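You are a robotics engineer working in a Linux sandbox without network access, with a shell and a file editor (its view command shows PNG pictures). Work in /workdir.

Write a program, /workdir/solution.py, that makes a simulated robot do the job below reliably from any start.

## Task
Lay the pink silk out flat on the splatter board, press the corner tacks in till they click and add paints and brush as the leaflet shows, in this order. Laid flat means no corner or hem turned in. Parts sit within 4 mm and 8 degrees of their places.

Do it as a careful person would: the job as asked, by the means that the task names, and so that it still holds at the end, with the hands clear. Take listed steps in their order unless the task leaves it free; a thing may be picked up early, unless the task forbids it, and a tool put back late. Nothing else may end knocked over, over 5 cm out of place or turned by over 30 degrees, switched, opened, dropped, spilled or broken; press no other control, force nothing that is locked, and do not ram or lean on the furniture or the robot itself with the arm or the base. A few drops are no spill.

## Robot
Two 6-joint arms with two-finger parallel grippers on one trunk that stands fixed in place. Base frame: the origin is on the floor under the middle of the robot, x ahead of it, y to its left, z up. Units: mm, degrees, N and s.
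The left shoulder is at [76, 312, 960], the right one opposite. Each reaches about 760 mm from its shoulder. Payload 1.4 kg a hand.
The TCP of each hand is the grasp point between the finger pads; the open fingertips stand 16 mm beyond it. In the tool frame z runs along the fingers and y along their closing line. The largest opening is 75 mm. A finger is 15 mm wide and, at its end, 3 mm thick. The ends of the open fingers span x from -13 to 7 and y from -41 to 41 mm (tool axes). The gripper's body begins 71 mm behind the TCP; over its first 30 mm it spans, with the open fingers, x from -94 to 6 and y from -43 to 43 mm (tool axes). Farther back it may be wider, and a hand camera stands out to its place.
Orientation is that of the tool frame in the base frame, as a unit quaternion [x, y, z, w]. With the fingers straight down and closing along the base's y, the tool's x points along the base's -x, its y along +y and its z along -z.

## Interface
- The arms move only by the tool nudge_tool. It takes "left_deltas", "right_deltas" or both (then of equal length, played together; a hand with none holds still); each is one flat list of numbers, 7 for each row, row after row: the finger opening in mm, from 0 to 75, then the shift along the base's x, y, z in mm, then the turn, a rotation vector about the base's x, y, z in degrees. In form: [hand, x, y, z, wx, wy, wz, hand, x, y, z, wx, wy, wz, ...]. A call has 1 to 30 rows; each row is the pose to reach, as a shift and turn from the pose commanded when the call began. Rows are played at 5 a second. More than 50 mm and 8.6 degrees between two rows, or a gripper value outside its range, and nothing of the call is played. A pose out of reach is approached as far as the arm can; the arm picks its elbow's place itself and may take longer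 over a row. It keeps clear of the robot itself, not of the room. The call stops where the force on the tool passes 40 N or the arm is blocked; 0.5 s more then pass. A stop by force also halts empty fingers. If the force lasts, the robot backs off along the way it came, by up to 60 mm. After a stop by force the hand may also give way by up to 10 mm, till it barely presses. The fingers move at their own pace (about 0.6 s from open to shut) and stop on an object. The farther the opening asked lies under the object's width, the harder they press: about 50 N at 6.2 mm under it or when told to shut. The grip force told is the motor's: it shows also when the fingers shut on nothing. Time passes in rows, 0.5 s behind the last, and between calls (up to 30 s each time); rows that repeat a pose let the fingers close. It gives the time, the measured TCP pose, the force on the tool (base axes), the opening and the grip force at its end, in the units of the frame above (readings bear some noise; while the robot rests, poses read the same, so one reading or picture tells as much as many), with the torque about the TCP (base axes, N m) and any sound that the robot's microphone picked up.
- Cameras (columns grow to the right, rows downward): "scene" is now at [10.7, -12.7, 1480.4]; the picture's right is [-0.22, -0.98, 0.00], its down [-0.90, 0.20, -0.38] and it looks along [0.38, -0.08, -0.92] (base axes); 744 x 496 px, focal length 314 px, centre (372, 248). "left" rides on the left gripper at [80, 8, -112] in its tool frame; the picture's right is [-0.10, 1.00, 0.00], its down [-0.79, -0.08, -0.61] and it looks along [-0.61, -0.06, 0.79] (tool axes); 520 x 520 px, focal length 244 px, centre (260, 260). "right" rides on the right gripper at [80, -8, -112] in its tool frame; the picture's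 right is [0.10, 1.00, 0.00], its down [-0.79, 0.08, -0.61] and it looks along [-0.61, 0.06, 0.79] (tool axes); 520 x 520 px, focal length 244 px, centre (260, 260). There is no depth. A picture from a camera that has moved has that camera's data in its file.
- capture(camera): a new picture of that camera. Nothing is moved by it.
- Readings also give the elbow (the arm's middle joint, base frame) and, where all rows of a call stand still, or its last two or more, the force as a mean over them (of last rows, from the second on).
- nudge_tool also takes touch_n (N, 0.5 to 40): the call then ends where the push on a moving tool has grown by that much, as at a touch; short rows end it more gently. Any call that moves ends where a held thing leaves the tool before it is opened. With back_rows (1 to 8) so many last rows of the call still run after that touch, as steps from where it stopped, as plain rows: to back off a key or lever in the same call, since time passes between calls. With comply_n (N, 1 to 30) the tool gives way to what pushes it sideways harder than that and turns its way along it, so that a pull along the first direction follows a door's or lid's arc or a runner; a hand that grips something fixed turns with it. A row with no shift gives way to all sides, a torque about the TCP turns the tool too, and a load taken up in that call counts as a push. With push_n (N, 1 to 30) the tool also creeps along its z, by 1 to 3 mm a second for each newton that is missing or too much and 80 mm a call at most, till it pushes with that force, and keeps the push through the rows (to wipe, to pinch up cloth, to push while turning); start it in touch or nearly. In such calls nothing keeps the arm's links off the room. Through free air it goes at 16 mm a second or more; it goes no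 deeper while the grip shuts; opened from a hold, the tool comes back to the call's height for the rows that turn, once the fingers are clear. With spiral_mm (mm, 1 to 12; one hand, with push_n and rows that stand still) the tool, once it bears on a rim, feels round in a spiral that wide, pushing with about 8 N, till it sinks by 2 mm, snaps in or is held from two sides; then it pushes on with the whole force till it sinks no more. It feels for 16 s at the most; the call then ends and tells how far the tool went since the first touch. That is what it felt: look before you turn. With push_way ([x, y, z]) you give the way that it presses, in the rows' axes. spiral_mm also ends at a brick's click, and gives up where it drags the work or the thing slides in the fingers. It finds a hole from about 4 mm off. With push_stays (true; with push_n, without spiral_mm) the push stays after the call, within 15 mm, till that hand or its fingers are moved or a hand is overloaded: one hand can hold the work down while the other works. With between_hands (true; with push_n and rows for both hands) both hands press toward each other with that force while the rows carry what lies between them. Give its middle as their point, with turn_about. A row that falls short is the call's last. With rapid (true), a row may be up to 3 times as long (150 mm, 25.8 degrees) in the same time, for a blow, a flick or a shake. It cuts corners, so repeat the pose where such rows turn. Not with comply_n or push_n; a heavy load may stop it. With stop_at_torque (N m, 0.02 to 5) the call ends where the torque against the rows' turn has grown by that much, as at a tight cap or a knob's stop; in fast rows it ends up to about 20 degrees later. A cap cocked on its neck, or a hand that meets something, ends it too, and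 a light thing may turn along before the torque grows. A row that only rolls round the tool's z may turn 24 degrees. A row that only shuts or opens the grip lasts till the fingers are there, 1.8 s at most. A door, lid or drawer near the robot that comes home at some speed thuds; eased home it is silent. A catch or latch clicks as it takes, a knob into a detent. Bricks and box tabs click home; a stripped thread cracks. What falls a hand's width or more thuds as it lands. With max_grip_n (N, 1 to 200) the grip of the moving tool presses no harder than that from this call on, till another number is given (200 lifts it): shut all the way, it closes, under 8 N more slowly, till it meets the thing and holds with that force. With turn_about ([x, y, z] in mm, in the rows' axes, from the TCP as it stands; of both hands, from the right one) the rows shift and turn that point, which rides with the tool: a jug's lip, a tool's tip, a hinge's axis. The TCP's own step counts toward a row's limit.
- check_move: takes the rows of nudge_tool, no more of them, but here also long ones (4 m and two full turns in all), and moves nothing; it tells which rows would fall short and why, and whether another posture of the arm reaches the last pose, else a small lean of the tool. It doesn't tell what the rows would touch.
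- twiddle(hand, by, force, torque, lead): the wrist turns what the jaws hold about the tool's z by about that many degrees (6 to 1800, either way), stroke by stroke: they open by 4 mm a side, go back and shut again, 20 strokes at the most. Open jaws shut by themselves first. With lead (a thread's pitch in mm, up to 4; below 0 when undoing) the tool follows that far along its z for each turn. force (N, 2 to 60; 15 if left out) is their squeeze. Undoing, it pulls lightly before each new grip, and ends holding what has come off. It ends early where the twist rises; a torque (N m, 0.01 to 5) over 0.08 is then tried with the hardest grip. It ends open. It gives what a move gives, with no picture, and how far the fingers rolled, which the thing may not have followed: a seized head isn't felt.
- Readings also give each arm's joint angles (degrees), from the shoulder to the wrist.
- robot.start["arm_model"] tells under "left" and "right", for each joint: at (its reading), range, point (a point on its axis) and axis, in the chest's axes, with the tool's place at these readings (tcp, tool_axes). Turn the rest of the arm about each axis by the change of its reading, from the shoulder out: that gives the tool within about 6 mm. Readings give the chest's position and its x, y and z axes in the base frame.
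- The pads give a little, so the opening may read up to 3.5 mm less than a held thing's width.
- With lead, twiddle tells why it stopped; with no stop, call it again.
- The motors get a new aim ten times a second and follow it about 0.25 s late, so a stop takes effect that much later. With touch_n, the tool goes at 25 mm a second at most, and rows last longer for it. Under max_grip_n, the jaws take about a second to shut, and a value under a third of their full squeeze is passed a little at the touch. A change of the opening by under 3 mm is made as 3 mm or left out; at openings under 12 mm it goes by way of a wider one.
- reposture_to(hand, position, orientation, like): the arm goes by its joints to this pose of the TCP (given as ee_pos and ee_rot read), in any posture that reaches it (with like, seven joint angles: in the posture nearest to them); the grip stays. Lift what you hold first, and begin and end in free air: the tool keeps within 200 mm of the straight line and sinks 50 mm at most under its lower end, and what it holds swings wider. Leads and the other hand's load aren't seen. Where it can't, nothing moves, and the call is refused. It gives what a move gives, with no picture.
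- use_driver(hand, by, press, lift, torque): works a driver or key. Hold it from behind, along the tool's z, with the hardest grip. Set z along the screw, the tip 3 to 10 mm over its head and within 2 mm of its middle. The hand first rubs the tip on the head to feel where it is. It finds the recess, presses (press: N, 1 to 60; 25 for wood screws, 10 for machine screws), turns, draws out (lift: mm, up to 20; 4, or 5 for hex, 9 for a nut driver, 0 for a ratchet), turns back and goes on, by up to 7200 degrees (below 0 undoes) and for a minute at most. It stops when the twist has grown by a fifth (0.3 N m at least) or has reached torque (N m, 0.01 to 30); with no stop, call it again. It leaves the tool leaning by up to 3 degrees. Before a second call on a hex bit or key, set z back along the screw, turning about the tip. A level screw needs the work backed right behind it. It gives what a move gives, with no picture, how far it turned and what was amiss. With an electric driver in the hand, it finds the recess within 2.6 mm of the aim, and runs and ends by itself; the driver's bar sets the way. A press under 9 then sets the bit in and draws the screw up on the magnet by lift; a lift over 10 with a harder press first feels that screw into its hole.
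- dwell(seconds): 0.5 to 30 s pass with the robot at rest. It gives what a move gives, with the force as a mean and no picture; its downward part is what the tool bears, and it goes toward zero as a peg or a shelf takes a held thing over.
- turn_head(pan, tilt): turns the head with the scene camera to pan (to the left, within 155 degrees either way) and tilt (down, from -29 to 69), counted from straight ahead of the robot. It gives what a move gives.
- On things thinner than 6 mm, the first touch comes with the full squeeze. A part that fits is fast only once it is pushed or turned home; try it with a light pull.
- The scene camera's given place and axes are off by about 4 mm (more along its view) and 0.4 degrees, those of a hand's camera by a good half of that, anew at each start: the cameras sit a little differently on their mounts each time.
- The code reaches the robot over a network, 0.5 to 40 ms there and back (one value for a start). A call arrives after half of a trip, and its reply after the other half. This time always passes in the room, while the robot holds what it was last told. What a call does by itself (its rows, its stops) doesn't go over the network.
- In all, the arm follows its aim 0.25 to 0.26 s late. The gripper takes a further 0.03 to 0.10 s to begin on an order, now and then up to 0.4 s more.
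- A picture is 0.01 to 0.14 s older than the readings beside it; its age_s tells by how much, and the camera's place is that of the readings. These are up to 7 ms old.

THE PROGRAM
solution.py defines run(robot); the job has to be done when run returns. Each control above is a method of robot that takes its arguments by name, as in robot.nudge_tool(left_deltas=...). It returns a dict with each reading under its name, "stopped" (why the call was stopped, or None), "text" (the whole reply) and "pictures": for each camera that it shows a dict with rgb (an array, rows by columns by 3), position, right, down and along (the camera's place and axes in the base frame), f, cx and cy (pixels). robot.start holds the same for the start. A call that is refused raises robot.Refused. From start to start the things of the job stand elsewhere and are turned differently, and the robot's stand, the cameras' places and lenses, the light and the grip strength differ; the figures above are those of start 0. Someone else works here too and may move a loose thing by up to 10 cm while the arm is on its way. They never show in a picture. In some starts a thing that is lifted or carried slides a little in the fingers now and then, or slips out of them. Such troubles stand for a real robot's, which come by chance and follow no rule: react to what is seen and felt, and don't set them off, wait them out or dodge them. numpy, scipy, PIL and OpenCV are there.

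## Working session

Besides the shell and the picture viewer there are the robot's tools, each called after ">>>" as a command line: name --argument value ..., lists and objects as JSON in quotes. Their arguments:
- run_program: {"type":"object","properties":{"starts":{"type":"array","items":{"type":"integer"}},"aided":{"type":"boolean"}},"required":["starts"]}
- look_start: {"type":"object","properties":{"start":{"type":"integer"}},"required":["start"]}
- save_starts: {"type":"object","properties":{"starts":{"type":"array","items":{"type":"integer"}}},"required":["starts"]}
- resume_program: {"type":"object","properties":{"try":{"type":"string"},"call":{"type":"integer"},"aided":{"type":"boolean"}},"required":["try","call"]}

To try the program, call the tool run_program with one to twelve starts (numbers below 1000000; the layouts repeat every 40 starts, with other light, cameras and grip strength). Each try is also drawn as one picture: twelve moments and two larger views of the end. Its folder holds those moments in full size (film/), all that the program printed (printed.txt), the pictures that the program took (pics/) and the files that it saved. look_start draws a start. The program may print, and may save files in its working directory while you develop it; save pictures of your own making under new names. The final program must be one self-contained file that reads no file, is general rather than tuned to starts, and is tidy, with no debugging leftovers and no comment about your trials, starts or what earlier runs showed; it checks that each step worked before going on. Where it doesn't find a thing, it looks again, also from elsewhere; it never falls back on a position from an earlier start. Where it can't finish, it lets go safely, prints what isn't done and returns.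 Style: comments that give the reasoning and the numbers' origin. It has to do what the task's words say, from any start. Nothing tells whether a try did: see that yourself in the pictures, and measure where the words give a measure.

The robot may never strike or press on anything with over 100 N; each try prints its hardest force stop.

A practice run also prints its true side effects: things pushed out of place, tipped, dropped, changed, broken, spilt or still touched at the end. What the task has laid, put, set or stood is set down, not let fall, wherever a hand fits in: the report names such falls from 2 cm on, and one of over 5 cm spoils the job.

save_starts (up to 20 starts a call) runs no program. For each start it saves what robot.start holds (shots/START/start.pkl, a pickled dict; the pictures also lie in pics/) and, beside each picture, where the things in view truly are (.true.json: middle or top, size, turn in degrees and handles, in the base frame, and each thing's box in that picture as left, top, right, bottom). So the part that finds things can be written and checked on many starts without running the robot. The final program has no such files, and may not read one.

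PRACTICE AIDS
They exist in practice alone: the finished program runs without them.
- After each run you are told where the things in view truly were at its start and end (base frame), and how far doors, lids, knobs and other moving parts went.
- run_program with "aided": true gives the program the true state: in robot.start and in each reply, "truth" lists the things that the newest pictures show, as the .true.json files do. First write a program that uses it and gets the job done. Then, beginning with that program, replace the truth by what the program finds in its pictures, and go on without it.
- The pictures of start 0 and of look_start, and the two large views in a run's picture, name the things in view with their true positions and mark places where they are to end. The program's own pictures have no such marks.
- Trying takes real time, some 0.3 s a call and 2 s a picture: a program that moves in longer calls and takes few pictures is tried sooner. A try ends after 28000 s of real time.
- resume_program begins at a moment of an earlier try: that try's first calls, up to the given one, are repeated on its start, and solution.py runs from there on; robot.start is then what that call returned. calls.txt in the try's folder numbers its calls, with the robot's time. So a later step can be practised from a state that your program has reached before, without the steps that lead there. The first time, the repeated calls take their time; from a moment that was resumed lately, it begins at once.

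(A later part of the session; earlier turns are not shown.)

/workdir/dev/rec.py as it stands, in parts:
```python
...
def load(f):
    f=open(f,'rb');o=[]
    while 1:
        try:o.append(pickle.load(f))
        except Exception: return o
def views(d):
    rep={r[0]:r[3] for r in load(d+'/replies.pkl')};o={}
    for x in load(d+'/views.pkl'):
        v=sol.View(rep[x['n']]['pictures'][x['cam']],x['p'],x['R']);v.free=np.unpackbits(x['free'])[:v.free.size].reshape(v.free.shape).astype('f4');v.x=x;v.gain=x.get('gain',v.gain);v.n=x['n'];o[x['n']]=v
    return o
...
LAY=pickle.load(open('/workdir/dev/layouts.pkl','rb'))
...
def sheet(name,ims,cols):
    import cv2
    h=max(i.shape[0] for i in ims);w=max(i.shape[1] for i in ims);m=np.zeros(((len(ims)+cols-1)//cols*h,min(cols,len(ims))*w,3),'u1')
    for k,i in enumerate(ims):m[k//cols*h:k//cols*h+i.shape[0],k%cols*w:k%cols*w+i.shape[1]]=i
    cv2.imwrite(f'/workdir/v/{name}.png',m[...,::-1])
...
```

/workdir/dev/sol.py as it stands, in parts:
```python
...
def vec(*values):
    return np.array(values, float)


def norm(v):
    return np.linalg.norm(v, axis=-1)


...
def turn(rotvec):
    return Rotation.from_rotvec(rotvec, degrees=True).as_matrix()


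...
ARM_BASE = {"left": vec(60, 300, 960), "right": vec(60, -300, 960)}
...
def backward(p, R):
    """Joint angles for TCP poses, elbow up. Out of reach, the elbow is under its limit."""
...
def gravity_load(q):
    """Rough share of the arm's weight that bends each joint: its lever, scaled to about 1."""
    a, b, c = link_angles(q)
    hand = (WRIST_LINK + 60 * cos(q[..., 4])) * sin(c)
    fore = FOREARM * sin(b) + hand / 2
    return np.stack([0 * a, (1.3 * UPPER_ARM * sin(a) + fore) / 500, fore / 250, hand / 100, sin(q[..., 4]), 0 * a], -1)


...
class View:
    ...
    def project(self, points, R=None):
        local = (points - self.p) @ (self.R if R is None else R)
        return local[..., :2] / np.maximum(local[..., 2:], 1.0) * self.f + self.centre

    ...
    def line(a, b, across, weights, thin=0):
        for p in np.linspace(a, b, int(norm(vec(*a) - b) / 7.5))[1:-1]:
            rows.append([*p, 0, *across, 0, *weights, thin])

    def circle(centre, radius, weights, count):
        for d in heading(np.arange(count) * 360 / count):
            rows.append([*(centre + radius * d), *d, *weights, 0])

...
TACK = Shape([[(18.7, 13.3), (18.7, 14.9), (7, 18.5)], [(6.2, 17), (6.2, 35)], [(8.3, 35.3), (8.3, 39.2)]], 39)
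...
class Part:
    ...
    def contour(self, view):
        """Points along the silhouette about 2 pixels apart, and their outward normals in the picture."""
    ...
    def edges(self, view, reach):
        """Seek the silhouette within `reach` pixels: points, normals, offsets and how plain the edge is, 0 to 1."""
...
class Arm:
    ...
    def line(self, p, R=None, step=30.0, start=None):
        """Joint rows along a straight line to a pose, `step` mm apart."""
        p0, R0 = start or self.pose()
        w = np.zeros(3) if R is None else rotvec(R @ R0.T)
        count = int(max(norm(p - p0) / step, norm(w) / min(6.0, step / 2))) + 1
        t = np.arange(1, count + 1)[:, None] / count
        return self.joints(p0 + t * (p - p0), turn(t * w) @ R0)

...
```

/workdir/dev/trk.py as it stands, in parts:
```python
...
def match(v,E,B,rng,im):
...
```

```bash
cd /workdir; dev/o 016 170 | grep -v -E "found|before pick|held|gripped|snap" | head -150
```

```text
== 016_start0
[43 69s] plan 9.98 right 30.0 <tack [-201.1 284.3 -0.1] tilt 1@89 q0.84 err [-0.1 0.3 0.9] t0> [131. -95. 9.] [0. 0. 1.]
[79 117s] down [-0.2 -0.4 -1. ] [-1. -0.7 3. ] <tack [130.8 -95.4 8. ] tilt 0@2 q0.00 err [-0.2 -0.4 -1. ] t1>
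[81 119s] pressed 12 [-3.7 -0.8 13.3] True <tack [129.2 -95.2 3.5] tilt 0@26 q0.00 err [-1.8 -0.2 -4.5] t1>
[86 124s] released <tack [129.2 -95.3 9.5] tilt 1@-170 q0.97 err [-1.8 -0.3 1.5] t0>
[86 124s] plan 11.3 left 40.0 <tack [-101.1 402.9 4.4] tilt 6@94 q0.97 err [-0.1 -0.1 0.4] t6> [-131. -95. 9.] [0. 0. 1.]
 [100] None right hand out of reach, approached as far as the arm can: row 12 (row 12: the arm would meet the robot's body; short by 20.0 mm and 6.0 degrees)
 [101] None right hand out of reach, approached as far as the arm can: row 1 (row 1: the arm would meet the robot's body; short by 8.0 mm and 3.0 degrees)
[101 147s] Traceback (most recent call last):
 File "solution.py", line 8, in run
 for h in ((1,-1),(-1,-1),(1,1),(-1,1)):A.bring(TACK,'teal',HOLES[h])
 ~~~~~~~^^^^^^^^^^^^^^^^^^^^^^
 File "/workdir/dev/sol.py", line 1502, in bring
 self.place(arm, place)
 ~~~~~~~~~~^^^^^^^^^^^^
 File "/workdir/dev/sol.py", line 1449, in place
 if not robot.look_at(watcher, above.foot + 25 * UP, 240, 0, 45):
 ~~~~~~~~~~~~~^^^^^^^^^^^^^^^^^^^^^^^^^^^^^^^^^^^^^^^^^^^
 File "/workdir/dev/sol.py", line 1311, in look_at
 self.travel(arm, q)
 ~~~~~~~~~~~^^^^^^^^
 File "/workdir/dev/sol.py", line 1318, in travel
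 raise Trouble(f"the {arm.name} arm was stopped on its way")
sol.Trouble: the right arm was stopped on its way

== 016_start20
[42 68s] plan 17.98 left 10.0 <tack [-33.2 496.9 -1.8] tilt 1@-141 q0.98 err [0.8 -0.1 -0.8] t0> [-131. 95. 9.] [0. 0. 1.]
[71 103s] down [-0.1 0.4 -0.4] [-1. 1.1 5.4] <tack [-131.1 95.4 8.6] tilt 0@-112 q0.00 err [-0.1 0.4 -0.4] t2>
[76 108s] released <tack [-130.7 94.8 8.8] tilt 1@116 q0.91 err [0.3 -0.2 -0.2] t0>
[76 108s] plan 9.18 right 35.0 <tack [-130.7 94.8 8.8] tilt 1@116 q0.91 err [0.3 -0.2 -0.2] t0> [131. -95. 9.] [0. 0. 1.]
[107 142s] down [0.9 -0.2 -1. ] [0.3 0.5 3.5] <tack [132. -95.2 8. ] tilt 0@-143 q0.00 err [1. -0.2 -1. ] t0>
[110 145s] pressed 15 [-0.3 0.4 15.8] True <tack [130. -94.5 1.4] tilt 0@-85 q0.00 err [-1. 0.5 -6.6] t0>
[115 150s] released <tack [132.5 -94.3 6.9] tilt 1@-65 q0.98 err [1.5 0.7 -1.1] t0>
[115 150s] plan 9.02 left 25.0 <tack [42.7 345.6 -0.4] tilt 1@169 q0.95 err [0.7 -0.4 0.6] t0> [-131. -95. 9.] [0. 0. 1.]
[153 190s] down [-0.4 -0.1 -0.5] [-0.9 1.1 5.2] <tack [-131.3 -95.1 8.5] tilt 0@-172 q0.00 err [-0.3 -0.1 -0.5] t1>
[156 193s] pressed 15 [-0.5 0.3 16.8] True <tack [-132.7 -93.9 4.7] tilt 0@-99 q0.00 err [-1.7 1.1 -3.3] t1>
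[161 198s] released <tack [-131.3 -93.5 9.3] tilt 1@106 q0.90 err [-0.3 1.5 1.3] t0>
[161 198s] plan 10.96 left 40.0 <tack [-5.7 266.7 -4. ] tilt 35@99 q0.96 err [0.3 -0.3 -0. ] t35> [131. 95. 9.] [0. 0. 1.]
[195 236s] down [-0.7 0.8 -1.3] [-1.8 0.5 3.5] <tack [130.2 95.8 7.7] tilt 0@6 q0.00 err [-0.8 0.8 -1.3] t0>
[198 240s] pressed 15 [-5.6 1.6 17.1] True <tack [127.9 96.7 2.4] tilt 1@-10 q0.00 err [-3.1 1.7 -5.6] t0>
[203 244s] released <tack [131.8 94.8 8.2] tilt 1@-15 q0.94 err [0.8 -0.2 0.2] t0>
[203 244s] plan 11.24 left 0.0 <tack [-78.5 253. -3.6] tilt 41@91 q0.99 err [0.5 -0. -0.6] t41> [-131. 95. 9.] [0. 0. 1.]
[236 280s] down [-0.2 -0.3 -0.7] [-0.6 -0.2 3.2] <tack [-131.2 94.6 8.3] tilt 0@94 q0.00 err [-0.2 -0.4 -0.7] t0>
[238 283s] pressed 12 [-0.2 -0.2 13.1] True <tack [-131.4 95. 5.9] tilt 0@94 q0.00 err [-0.4 0. -2.1] t0>
[243 287s] released <tack [-131.4 95.9 9.2] tilt 1@111 q0.85 err [-0.4 0.9 1.2] t0>
[243 287s] plan 10.68 left 50.0 <red pot [200.1 374.1 -0.5] tilt 0@-103 q0.99 err [2.1 0.1 -0.5] t0> [55. 198. 10.] [0. 0. 1.]
[279 327s] down [0.8 -0.6 -1.7] [1.9 0.4 3.2] <red pot [55.9 197.5 8.3] tilt 0@-161 q0.00 err [1.9 -0.5 -0.7] t2>
[284 331s] released <red pot [59.1 196.6 7.5] tilt 0@-8 q0.53 err [4.1 -1.4 -1.5] t0>
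[284 331s] plan 10.82 left 10.0 <blue pot [-179. 247.5 -0.7] tilt 0@7 q0.70 err [-0. -0.5 -0.7] t0> [-3. 198. 10.] [0. 0. 1.]
[317 367s] down [-0.4 0.3 -1.6] [-1.3 0.9 4.3] <blue pot [-3.4 198.3 8.4] tilt 0@34 q0.00 err [-0.4 0.3 -1.6] t2>
[322 371s] released <blue pot [-7.1 198.5 10.6] tilt 0@-7 q0.44 err [-3.1 -0.5 1.6] t0>
[322 371s] plan 10.29 left 10.0 <black pot [-135.5 445.8 -1.2] tilt 0@-131 q0.70 err [0.5 -0.2 -1.2] t0> [-61. 198. 10.] [0. 0. 1.]
[353 409s] down [-1.2 -0.4 -1.8] [-0.8 0.9 2.6] <black pot [-62.2 197.7 8.2] tilt 0@-78 q0.00 err [-0.2 -0.3 -0.8] t1>
[358 413s] released <black pot [-64.7 198.1 10.4] tilt 0@-2 q0.58 err [-2.7 0.1 1.4] t0>
[358 413s] plan 11.88 left 20.0 <yellow pot [87.9 265.4 -0.7] tilt 0@126 q0.91 err [0.9 -0.6 -0.7] t0> [-119. 198. 10.] [0. 0. 1.]
[390 449s] down [-0.2 0.5 -1.4] [-1.5 0.4 4.2] <yellow pot [-119.2 198.5 8.6] tilt 0@31 q0.00 err [-0.2 0.5 -0.4] t0>
[395 452s] released <yellow pot [-121.3 198.2 10.4] tilt 0@-2 q0.62 err [-2.3 0.2 1.4] t0>
[408 473s] plan inf left -135.0 <brush [107.2 478.3 -7.1] tilt 90@-3 q0.97 err [2.2 0.3 -1.1] t90> [119. 198. 86.] [0. 0. 1.]
[408 473s] Traceback (most recent call last):
 File "solution.py", line 10, in run
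 A.survey();A.bring(BRUSH,'white',HOLDER)
 ~~~~~~~^^^^^^^^^^^^^^^^^^^^^^
 File "/workdir/dev/sol.py", line 1512, in bring
 raise Trouble(f"no hand can take the {goal.name} to its place")
sol.Trouble: no hand can take the brush to its place

== 016_start26
[42 68s] plan 9.69 left 35.0 <tack [198.8 432.7 -0.4] tilt 1@-168 q1.00 err [-0.2 -1.3 0.6] t0> [131. -95. 9.] [0. 0. 1.]
[95 118s] down [0. -0.6 -0.3] [-0.5 0.5 4.2] <tack [131. -95.6 8.7] tilt 0@-26 q0.00 err [-0. -0.6 -0.3] t1>
[97 120s] pressed 12 [-2.8 2.3 13. ] True <tack [129.1 -94.2 3.8] tilt 1@-34 q0.00 err [-1.9 0.8 -4.2] t1>
[102 124s] released <tack [129.4 -93.2 9.7] tilt 1@125 q0.93 err [-1.6 1.8 1.7] t0>
[102 124s] plan 14.09 left -20.0 <tack [151.9 314.3 -0.8] tilt 0@167 q0.95 err [-0.1 -0.7 0.2] t0> [-131. -95. 9.] [0. 0. 1.]
[132 161s] down [-0.4 -0.5 -0.2] [1.8 -0.3 4.4] <tack [-131.5 -95.5 8.8] tilt 0@27 q0.00 err [-0.5 -0.5 -0.2] t2>
[134 163s] pressed 12 [1.5 -0.2 13.4] True <tack [-131.6 -94.8 5.5] tilt 0@17 q0.00 err [-0.6 0.2 -2.5] t2>
[139 168s] released <tack [-131. -95. 9.] tilt 0@0 q0.00 err [0. 0. 1.] t0>
[139 168s] plan 9.64 left 15.0 <tack [14.4 308.3 -0.5] tilt 1@132 q0.86 err [0.4 -0.7 0.5] t0> [131. 95. 9.] [0. 0. 1.]
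[193 218s] down [-0.3 -0.1 -0. ] [0. -0.9 6. ] <tack [130.7 94.8 9. ] tilt 0@6 q0.00 err [-0.3 -0.2 -0. ] t2>
[195 220s] pressed 12 [-1.9 0.5 14. ] True <tack [129.3 94.7 5.6] tilt 0@-20 q0.00 err [-1.7 -0.3 -2.4] t2>
[200 224s] released <tack [129.7 95.6 9.9] tilt 1@147 q0.96 err [-1.3 0.6 1.9] t0>
[200 224s] plan 14.26 left -30.0 <tack [-143.8 309.1 4.9] tilt 3@-158 q0.97 err [-0.8 0.1 0.9] t0> [-131. 95. 9.] [0. 0. 1.]
[205 234s] Traceback (most recent call last):
 File "solution.py", line 8, in run
 for h in ((1,-1),(-1,-1),(1,1),(-1,1)):A.bring(TACK,'teal',HOLES[h])
 ~~~~~~~^^^^^^^^^^^^^^^^^^^^^^
 File "/workdir/dev/sol.py", line 1501, in bring
 ~~~~~~~~~^^^^^^^^^^^^^^^^^
 File "/workdir/dev/sol.py", line 1382, in pick
 raise Trouble(f"the {part.name} is no longer where it was")
sol.Trouble: the tack is no longer where it was

== 016_start8
[42 68s] plan 10.03 left 40.0 <tack [84. 517.3 -2.2] tilt 1@142 q0.90 err [2. 0.3 -1.2] t0> [131. -95. 9.] [0. 0. 1.]
[93 118s] down [-0.3 -0.1 -0.9] [-0.4 0.6 3.4] <tack [130.7 -95.3 8.1] tilt 0@115 q0.00 err [-0.3 -0.3 -0.9] t1>
[96 122s] pressed 15 [-3.1 2.3 15.5] True <tack [127.5 -94.3 0.1] tilt 0@25 q0.00 err [-3.5 0.7 -7.9] t0>
[101 126s] released <tack [132.1 -96.4 7.1] tilt 1@-18 q0.98 err [1.1 -1.4 -0.9] t0>
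[101 126s] plan 11.08 left 10.0 <tack [7.6 396.4 0.2] tilt 1@-132 q0.97 err [-0.4 -0.6 1.2] t0> [-131. -95. 9.] [0. 0. 1.]
[118 151s] t recent call last):
 File "solution.py", line 8, in run
 for h in ((1,-1),(-1,-1),(1,1),(-1,1)):A.bring(TACK,'teal',HOLES[h])
 ~~~~~~~^^^^^^^^^^^^^^^^^^^^^^
 File "/workdir/dev/sol.py", line 1502, in bring
 self.place(arm, place)
 ~~~~~~~~~~^^^^^^^^^^^^
 File "/workdir/dev/sol.py", line 1449, in place
 if not robot.look_at(watcher, above.foot + 25 * UP, 240, 0, 45):
 ~~~~~~~~~~~~~^^^^^^^^^^^^^^^^^^^^^^^^^^^^^^^^^^^^^^^^^^^
 File "/workdir/dev/sol.py", line 1311, in look_at
 self.travel(arm, q)
 ~~~~~~~~~~~^^^^^^^^
 File "/workdir/dev/sol.py", line 1316, in travel
 if arm.follow(self.room.route(arm, q, ignore)):
 ~~~~~~~~~~~~~~~^^^^^^^^^^^^^^^^
 File "/workdir/dev/sol.py", line 1163, in route
 raise Trouble(f"no clear way for the {arm.name} arm")
sol.Trouble: no clear way for the right arm
```

```bash
cd /workdir; dev/o 016_start26 170 | grep "before pick" | tail -1;  dev/o 016 250 | grep held | sed -E 's/<([a-z ]+) \[[^]]*\] tilt/\1/g' | awk 'NR%2==0' | head -30; grep -c check_move runs/016*/calls.txt; cat > /tmp/a.py <<'E'
import sys,re;sys.path.insert(0,'/workdir/dev')
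import rec,sol,pickle,cv2
from sol import *
ims=[]
for r,ns in(('016_start26',(139,205)),('016_start20',(266,267,268,269,270,271,272))):
    V=rec.views('/workdir/runs/'+r)
    for n in ns:
        if n in V and len(ims)<4:v=V[n];im=v.rgb.copy();im[v.free==0,2]=200;ims.append(im[::-1,::-1]);print(n,v.p)
rec.sheet('b',ims,4)
E
python3 /tmp/a.py
```

```text
[205 234s] before pick <tack [-143.8 309.1 4.9] tilt 3@-158 q0.00 err [-0.8 0.1 0.9] t0> [0. 0. 0.]
[71 110s] held tack 1@-110 q0.85 err [0.4 -0.7 0.2] t1> tack 1@-106 q0.86 err [0.4 -0.7 0.2] t1> 15.6
[64 97s] held tack 1@168 q0.99 err [0.4 0.3 0.1] t2> tack 1@161 q0.99 err [0.3 0.3 0.2] t2> 15.8
[99 134s] held tack 1@-173 q0.86 err [0.8 -0. -0.7] t1> tack 1@-179 q0.85 err [0.7 -0.1 -0.5] t1> 16.0
[137 177s] held tack 0@-15 q0.82 err [-0.3 -0.1 -0.1] t1> tack 0@-48 q0.81 err [-0.3 -0. -0.1] t1> 15.5
[184 228s] held tack 5@-30 q0.80 err [-0.7 -0. -0.2] t6> tack 8@-32 q0.86 err [-0.6 0. -0.7] t6> 16.0
[225 272s] held tack 1@-13 q0.90 err [-0.5 0.8 0.2] t1> tack 1@-8 q0.89 err [-0.5 0.8 0.1] t1> 15.8
[268 318s] held red pot 4@131 q0.88 err [2.4 -0.7 -0.7] t3> red pot 4@135 q0.98 err [-0. 0.1 -0.1] t3> 34.9
[306 359s] held blue pot 1@103 q0.85 err [0.2 -0.9 -0.2] t1> blue pot 5@122 q0.83 err [0. -0.5 -0.2] t1> 34.9
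[342 400s] held black pot 2@-34 q0.77 err [0.5 -0.2 -0.7] t1> black pot 4@-16 q0.82 err [0.8 -0.3 -0.8] t1> 34.6
[382 443s] held yellow pot 1@11 q0.91 err [0.5 0.1 0.1] t1> yellow pot 4@-31 q0.88 err [0.5 0.1 0.2] t1> 34.6
[64 94s] held tack 1@-76 q0.86 err [0. 0.8 0.7] t2> tack 2@-71 q0.84 err [0.3 0.5 0.5] t2> 15.3
[77 103s] held tack 0@71 q0.89 err [0. -0.3 0.3] t1> tack 0@35 q0.89 err [-0. -0.2 0.3] t1> 15.7
[121 152s] held tack 0@-17 q0.00 err [0.2 0.1 -0.4] t3> tack 0@-17 q0.00 err [0.2 0.1 -0.4] t3> 15.4
[162 195s] held tack 1@93 q0.89 err [-0.2 0.4 -0.1] t1> tack 1@102 q0.89 err [-0.2 0.4 -0.1] t1> 15.4
[175 203s] held tack 1@-40 q0.76 err [-0.4 -0. -0.2] t3> tack 1@-38 q0.75 err [-0.5 -0. -0.2] t3> 15.4
 self.pick(arm, part, held)
[65 96s] held tack 1@-64 q0.76 err [-0.1 -0.2 0.2] t1> tack 1@-50 q0.76 err [-0.2 -0.1 0.2] t1> 15.6
[85 110s] held tack 1@-33 q0.80 err [-0.2 0.1 0.4] t2> tack 2@-43 q0.79 err [-0.1 0.1 0. ] t2> 15.6
runs/016_start0/calls.txt:4
runs/016_start20/calls.txt:18
runs/016_start26/calls.txt:7
runs/016_start8/calls.txt:4
139 [-165.1  -93.4  205.6]
205 [-161.   310.8  208. ]
266 [-162.7   -1.9  144.5]
267 [-86.1 241.9  80.3]
```

View /workdir/v/b.png

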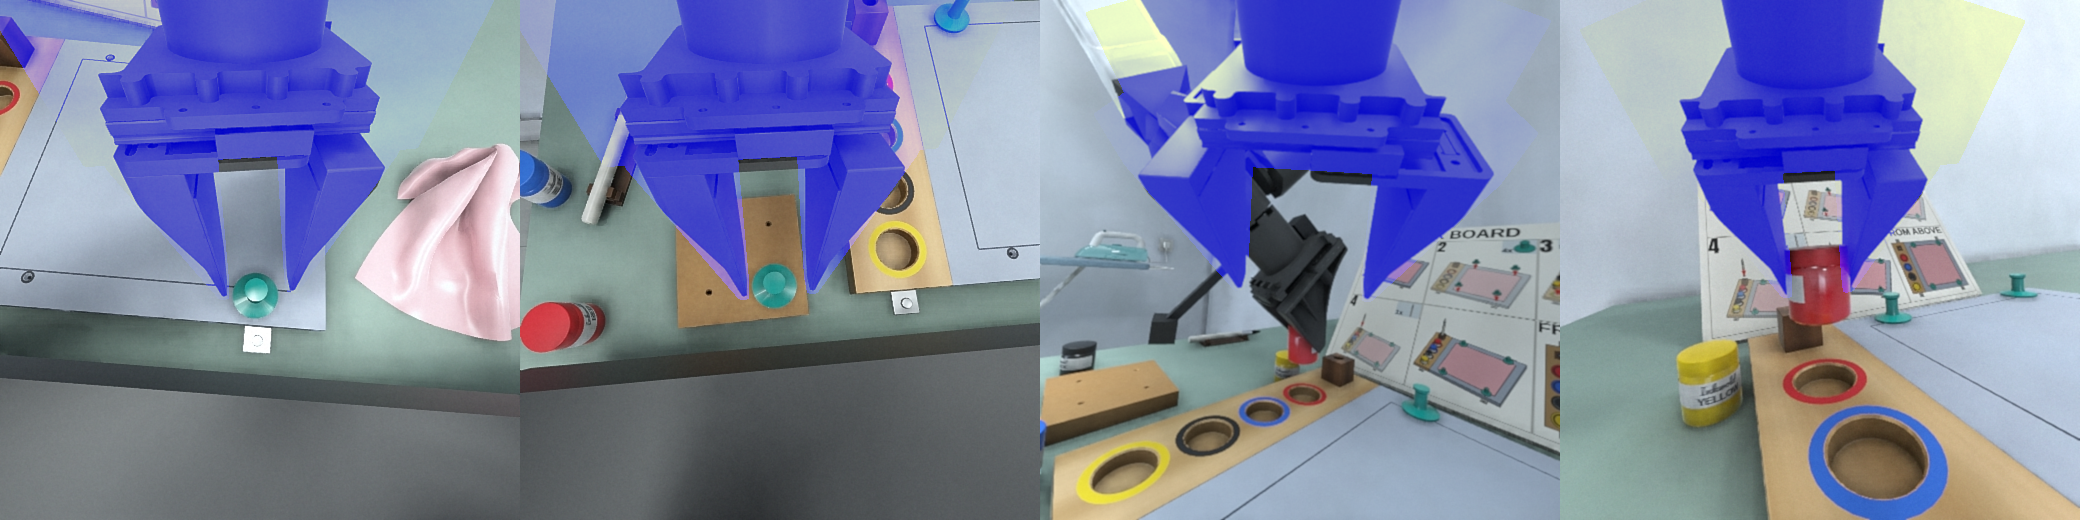

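```bash
cd /workdir; cat > /tmp/a.py <<'E'
import sys,re;sys.path.insert(0,'/workdir/dev')
import rec,sol,pickle,cv2
from sol import *
B=rec.LAY[26][0]
for n,name,kw,r in rec.load('runs/016_start26/replies.pkl')[62:97]:
    if name=='nudge_tool':
        t=min([t for t in r['truth'] if t['name']=='silk tack'],key=lambda t:t['centre'][1]);print(n,len(kw['left_deltas'])//7,vec(*kw['left_deltas'][-6:]),r['left_ee_pos']-B,r['left_ft_force'],t['centre']-B,t['tilt'],r['left_joint angles'][3])
E
python3 /tmp/a.py
```

```text
65 3 [  1.3   7.  -35.3  -0.9   0.6   0.2] [129.  -98.9  60. ] [1.7, -2.4, -0.4] [133. -96.  30.] 1 56.6
68 2 [-1.1  1.8 -5.8  0.3  0.1 -0.5] [128.2 -96.1  52.8] [-0.5, -0.4, 0.7] [132. -93.  23.] 1 58.0
69 1 [-2.3 -5.2  0.4 -0.2 -0.4  0.3] [126.1 -97.4  49.4] [-1.0, 1.3, 0.4] [132. -92.  20.] 2 58.0
70 1 [ 0.4 -4.1 14.2 -1.4 -0.6 -0.3] [ 125.6 -100.5   50. ] [0.2, -0.3, -0.8] [131. -96.  19.] 1 58.3
71 1 [ 0.6  1.9  3.2  0.5 -0.2  0.4] [125.  -99.5  51.6] [2.1, -0.4, 0.1] [130. -95.  21.] 1 58.4
72 1 [ 3.5  1.2 -0.3  0.1 -0.2 -0.4] [126.4 -97.9  51.1] [-0.4, 0.3, -1.3] [130. -94.  21.] 1 58.4
73 3 [ -2.1   4.2 -21.2   0.9   1.    0.1] [127.4 -97.9  46.6] [-0.5, -0.7, 0.4] [131. -95.  17.] 1 59.5
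74 3 [ 3.6 -3.9  1.4 -0.8 -0.7 -0. ] [128.9 -99.3  48.3] [-2.8, 2.7, 2.9] [133. -96.  19.] 0 58.6
75 2 [ 0.5 -0.1 35.3 -0.5 -0.5 -0.1] [128.7 -99.1  64.2] [1.0, -1.3, -0.6] [132. -96.  33.] 1 57.1
78 3 [ -5.9   2.5 -27.1   1.1   1.    0.4] [125.6 -97.5  53.5] [1.5, -0.3, 0.8] [131. -93.  23.] 1 59.4
79 1 [ 1.  -7.   3.4 -1.1 -0.4 -0.4] [ 127.1 -100.7   55.9] [-2.4, 3.5, 0.3] [133. -96.  26.] 0 58.6
80 1 [ -4.6   5.6 -10.4   1.5   0.9   0.1] [ 125.3 -100.4   53.4] [0.2, 0.4, 0.5] [132. -95.  24.] 1 59.0
81 1 [ 4.5  0.9  1.9 -0.2 -0.3  0.1] [127.6 -98.9  49.8] [0.9, -1.5, 0.1] [132. -95.  20.] 1 58.5
82 1 [ 2.7 -2.  14.3 -1.3 -1.   0.1] [127.7 -98.4  50.7] [2.6, -3.6, -0.6] [131. -95.  20.] 1 58.6
83 3 [ -2.5   3.  -20.4   0.9   0.8  -0.1] [127.9 -98.8  47.3] [0.6, -1.5, 3.2] [132. -95.  17.] 0 59.8
84 3 [-0.   0.  -5.3 -0.   0.   0.1] [127.8 -98.7  46.3] [-0.9, 0.5, 5.1] [132. -95.  17.] 1 59.8
85 2 [ 3.9 -3.9 41.7 -1.2 -1.2 -0.2] [126.  -96.   58.2] [-1.2, 0.4, -1.7] [129. -93.  27.] 1 59.4
88 1 [ -0.6   0.6 -20.4   0.5   0.5  -0.1] [129.8 -99.4  58.6] [-2.5, 2.7, 0.0] [134. -97.  29.] 0 59.7
89 1 [-4.4  1.  -7.1  1.2  0.8  0.1] [127.2 -98.9  54.6] [-1.9, 1.5, 0.4] [132. -95.  25.] 1 59.3
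90 1 [-2.2 -1.5 -3.1 -0.1  0.4 -0.5] [125.  -98.3  49. ] [-1.6, 2.8, 0.4] [130. -93.  19.] 1 58.8
91 1 [ 0.3  0.1 10.2 -0.7 -0.8  0.4] [125.2 -99.   49. ] [1.9, -2.4, -0.1] [131. -94.  18.] 1 59.6
92 1 [ 2.4 -2.9  7.7 -0.6 -0.4  0.1] [124.3 -98.3  52.3] [-1.8, 2.8, -0.1] [130. -93.  22.] 1 58.7
93 3 [ -2.3   4.8 -27.2   0.8   1.2   0.1] [126.9 -98.9  47.7] [1.4, -0.9, 1.5] [131. -95.  18.] 1 59.1
94 4 [ 2.4  2.4 -5.3  0.2 -0.2  0.4] [127.1 -98.   39.5] [-2.0, 1.2, 0.8] [131. -95.  10.] 1 59.8
95 3 [ -9.6  10.1 -21.1   2.7   2.3  -0.4] [127.  -98.5  37.7] [-0.5, 0.5, 4.2] [131. -95.   9.] 1 59.9
96 3 [-17.5  17.  -31.7   4.3   4.2   0. ] [126.  -98.4  35.6] [-2.7, 2.1, 9.1] [131. -95.   9.] 1 60.5
```

```bash
cd /workdir; cat > /tmp/a.py <<'E'
import sys,re;sys.path.insert(0,'/workdir/dev')
import rec,sol,pickle,cv2
from sol import *
v=rec.views('/workdir/runs/016_start26')[205];p=Part(TACK,'teal',vec(-143.8,309.1,-14.6));print(v.gain,len(p.contour(v)[0]),p.edges(v,8)[3].mean(),v.rgb[tuple(v.project(p.centre).astype(int)[::-1])],v.project(p.centre))
import matplotlib;matplotlib.use('agg');import matplotlib.pyplot as P
E
python3 /tmp/a.py 2>&1 | tail -3; cat > dev/fric.py <<'E'
import sys,re;sys.path.insert(0,'/workdir/dev')
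import rec,sol,pickle,cv2
from sol import *
def data(run,arm):
    o=[];Q=lambda r:(r[arm+'_ee_pos']-ARM_BASE[arm],Rotation.from_quat(r[arm+'_ee_rot']).as_matrix())
    L=rec.load(run+'/replies.pkl');p,R=Q(L[0][3]);q0=backward(p,R)
    bad=set()
    for l in open(run+'/out.txt'):
        m=re.match(r'\[(\d+) .*\] (down|pressed)',l)
        if m:bad|=set(range(int(m.group(1))-3,int(m.group(1))+3))
    for n,name,kw,r in L[1:]:
        if name!='nudge_tool' or arm+'_deltas' not in kw:continue
        if r['stopped'] or 'out of reach' in r['text']:break
        d=vec(*kw[arm+'_deltas'][-6:]);p=p+d[:3];R=turn(d[3:])@R;q=backward(*Q(r));c=backward(p,R)
        if norm(d)>0:o.append((n,len(kw[arm+'_deltas'])//7,n in bad,*q,*(q-q0),*(c-q)))
        q0=q
    return np.array(o)
if __name__=='__main__':
    ims=[]
    for run,arm in(('016_start20','left'),('016_start26','left'),('016_start20','right')):
        D=data('/workdir/runs/'+run,arm);D=D[D[:,2]==0];g=gravity_load(D[:,3:9])
        for j in range(6):
            im=np.full((300,300,3),255,'u1');t=D[:,15+j]-np.median(D[:,15+j]);m=D[:,9+j];x=g[:,j] if j in(1,2,3,4) else D[:,3+j]
            x=(x-x.min())/np.ptp(x)
            for k in(-1,-.5,0,.5,1):cv2.line(im,(0,int(150-k*110)),(300,int(150-k*110)),(220,220,220))
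            for a,b,c in zip(x,t,m):cv2.circle(im,(int(10+280*a),int(150-110*b)),2,(150,150,150) if abs(c)<.06 else (255,0,0) if c>0 else (0,0,255),-1 if abs(c)<3 else 1)
            cv2.rectangle(im,(0,0),(299,299),(0,0,0));ims.append(im)
    rec.sheet('b',ims,6)
E
python3 dev/fric.py
```

```text
    import matplotlib;matplotlib.use('agg');import matplotlib.pyplot as P
    ^^^^^^^^^^^^^^^^^
ModuleNotFoundError: No module named 'matplotlib'
```

```bash
cd /workdir; python3 /tmp/a.py 2>/dev/null
```

```text
[0.8 0.8 0.9] 69 0.9228716 [ 43 158 151] [264.8 232.9]
```

View /workdir/v/b.png

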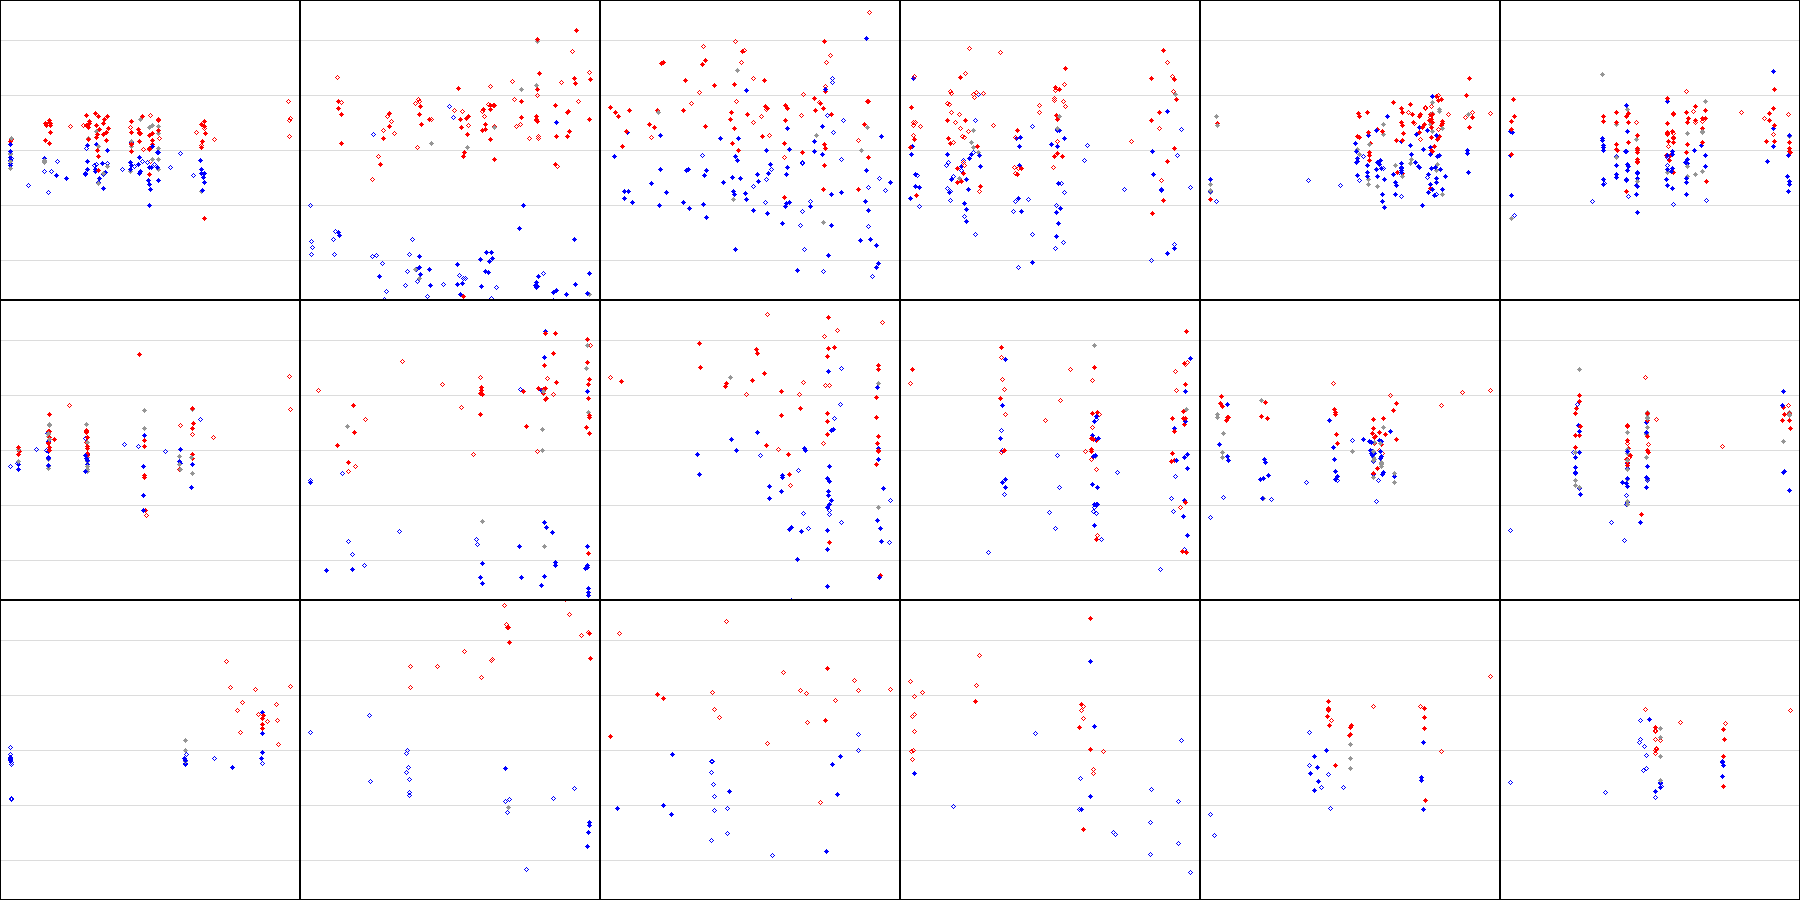

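```bash
cd /workdir; cat > /tmp/a.py <<'E'
import sys,re;sys.path.insert(0,'/workdir/dev')
import rec,sol,pickle,cv2
from sol import *
import fric
np.set_printoptions(precision=2)
for run in('016_start26','016_start20'):
    L=rec.load(f'runs/{run}/replies.pkl');o=[]
    for n,name,kw,r in L:
        if name=='nudge_tool':
            q=backward(r['left_ee_pos']-ARM_BASE['left'],Rotation.from_quat(r['left_ee_rot']).as_matrix());o.append((n,*q,*r['left_joint angles']))
    print(r['left_ee_pos'] if 'left_ee_pos' in r else '',L[70][3].get('left_ee_rot'))
    o=np.array(o);J=o[:,7:][:,[0,1,3,4,5,6]];E=[]
    for j in range(6):
        c=np.polyfit(J[:,j],o[:,1+j],1);e=o[:,1+j]-np.polyval(c,J[:,j]);E.append(e);print(j,c,e.std().round(3),np.diff(e).std().round(3))
D=fric.data('runs/016_start26','left')
for d in D[(D[:,0]>60)&(D[:,0]<93)]:print(int(d[0]),int(d[1]),d[9:15],d[15:])
E
python3 /tmp/a.py
```

```text
 [0.377, 0.868, -0.131, 0.296]
0 [-1.  0.] 0.035 0.051
1 [1.   0.02] 0.06 0.078
2 [1.   0.02] 0.103 0.14
3 [ 1.   -0.02] 0.096 0.134
4 [  1.  -90.1] 0.057 0.078
5 [1.   0.01] 0.056 0.069
 [0.516, 0.852, -0.076, 0.042]
0 [-1. -0.] 0.038 0.049
1 [ 1. -0.] 0.059 0.084
2 [ 1.   -0.02] 0.096 0.129
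3 [1.   0.01] 0.099 0.13
4 [  1.   -89.97] 0.058 0.074
5 [ 1. -0.] 0.057 0.072
65 3 [ 0.73  1.16  5.28 -7.64 -1.09  0.25] [ 0.3   0.58  0.92 -0.95 -0.22 -0.04]
68 2 [ 0.23  0.05  1.45 -1.2  -0.47 -0.4 ] [ 0.14  0.63  0.53 -0.65  0.   -0.2 ]
69 1 [-0.38  0.42 -0.17  0.06  0.57  0.12] [-0.11  0.43  0.33 -0.97  0.07  0.32]
70 1 [-0.06 -0.03  0.18 -0.71 -0.61  0.17] [-0.12 -1.09  0.5  -0.5   0.09  0.31]
71 1 [-0.08 -0.34  0.22  0.25  0.43  0.2 ] [-0.04 -1.01 -0.11  0.18  0.29  0.11]
72 1 [ 0.16  0.06 -0.04  0.07  0.1  -0.19] [ 0.14 -0.65 -0.75  0.3  -0.08 -0.38]
73 3 [ 0.1   0.15  0.97 -1.55 -0.11  0.  ] [ 0.2   0.76 -0.37  0.21 -0.1  -0.4 ]
74 3 [-0.02  0.28 -0.84  0.37  0.09 -0.02] [ 0.21  0.93 -0.22 -0.97 -0.21 -0.37]
75 2 [ 0.05 -1.22 -1.38  2.66 -0.26 -0.23] [ 0.19 -1.04 -0.58  0.55 -0.03 -0.24]
78 3 [-0.21  0.07  2.25 -2.04  0.37  0.02] [ 0.05  0.49 -0.25 -0.12  0.12  0.26]
79 1 [-0.01  0.12 -0.47 -0.36 -0.28  0.23] [-0.19  0.82 -0.95 -0.08 -0.01  0.19]
80 1 [-0.15  0.08  0.27 -0.02  0.19  0.03] [-0.11  1.09 -0.24  0.32  0.2   0.1 ]
81 1 [ 0.25  0.72 -0.69  0.28  0.01 -0.09] [ 0.03  0.6  -0.32  0.24  0.07 -0.02]
82 1 [ 0.04 -0.14  0.05  0.11  0.02  0.11] [ 0.09 -0.97  0.37 -0.52 -0.08 -0.02]
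83 3 [-0.   -0.12  1.3  -1.73 -0.06 -0.07] [ 0.12  0.82  0.06 -0.22 -0.06 -0.07]
84 3 [-0.    0.04  0.15 -0.2   0.    0.  ] [ 0.12  1.24  0.25 -0.82 -0.    0.06]
85 2 [ 0.06 -1.26 -0.67  2.58 -0.02  0.04] [ 0.09 -0.79 -1.7   0.74 -0.09 -0.17]
88 1 [ 0.09  0.03  0.55 -2.09 -0.21 -0.09] [-0.    1.03 -1.38  0.79  0.08 -0.17]
89 1 [-0.25  0.52 -0.49  0.86  0.39  0.09] [-0.1   1.29 -1.39  1.03  0.13 -0.04]
90 1 [-0.04  0.76 -0.59  0.76 -0.34 -0.24] [-0.17  0.89 -0.88  0.24 -0.05  0.08]
91 1 [-0.06 -0.28  0.77 -0.98  0.13  0.08] [-0.17 -0.59 -0.18  0.49  0.2   0.32]
92 1 [-0.04 -0.18 -0.63  1.24  0.08 -0.05] [-0.13 -0.61 -0.61 -0.24  0.09  0.48]
```

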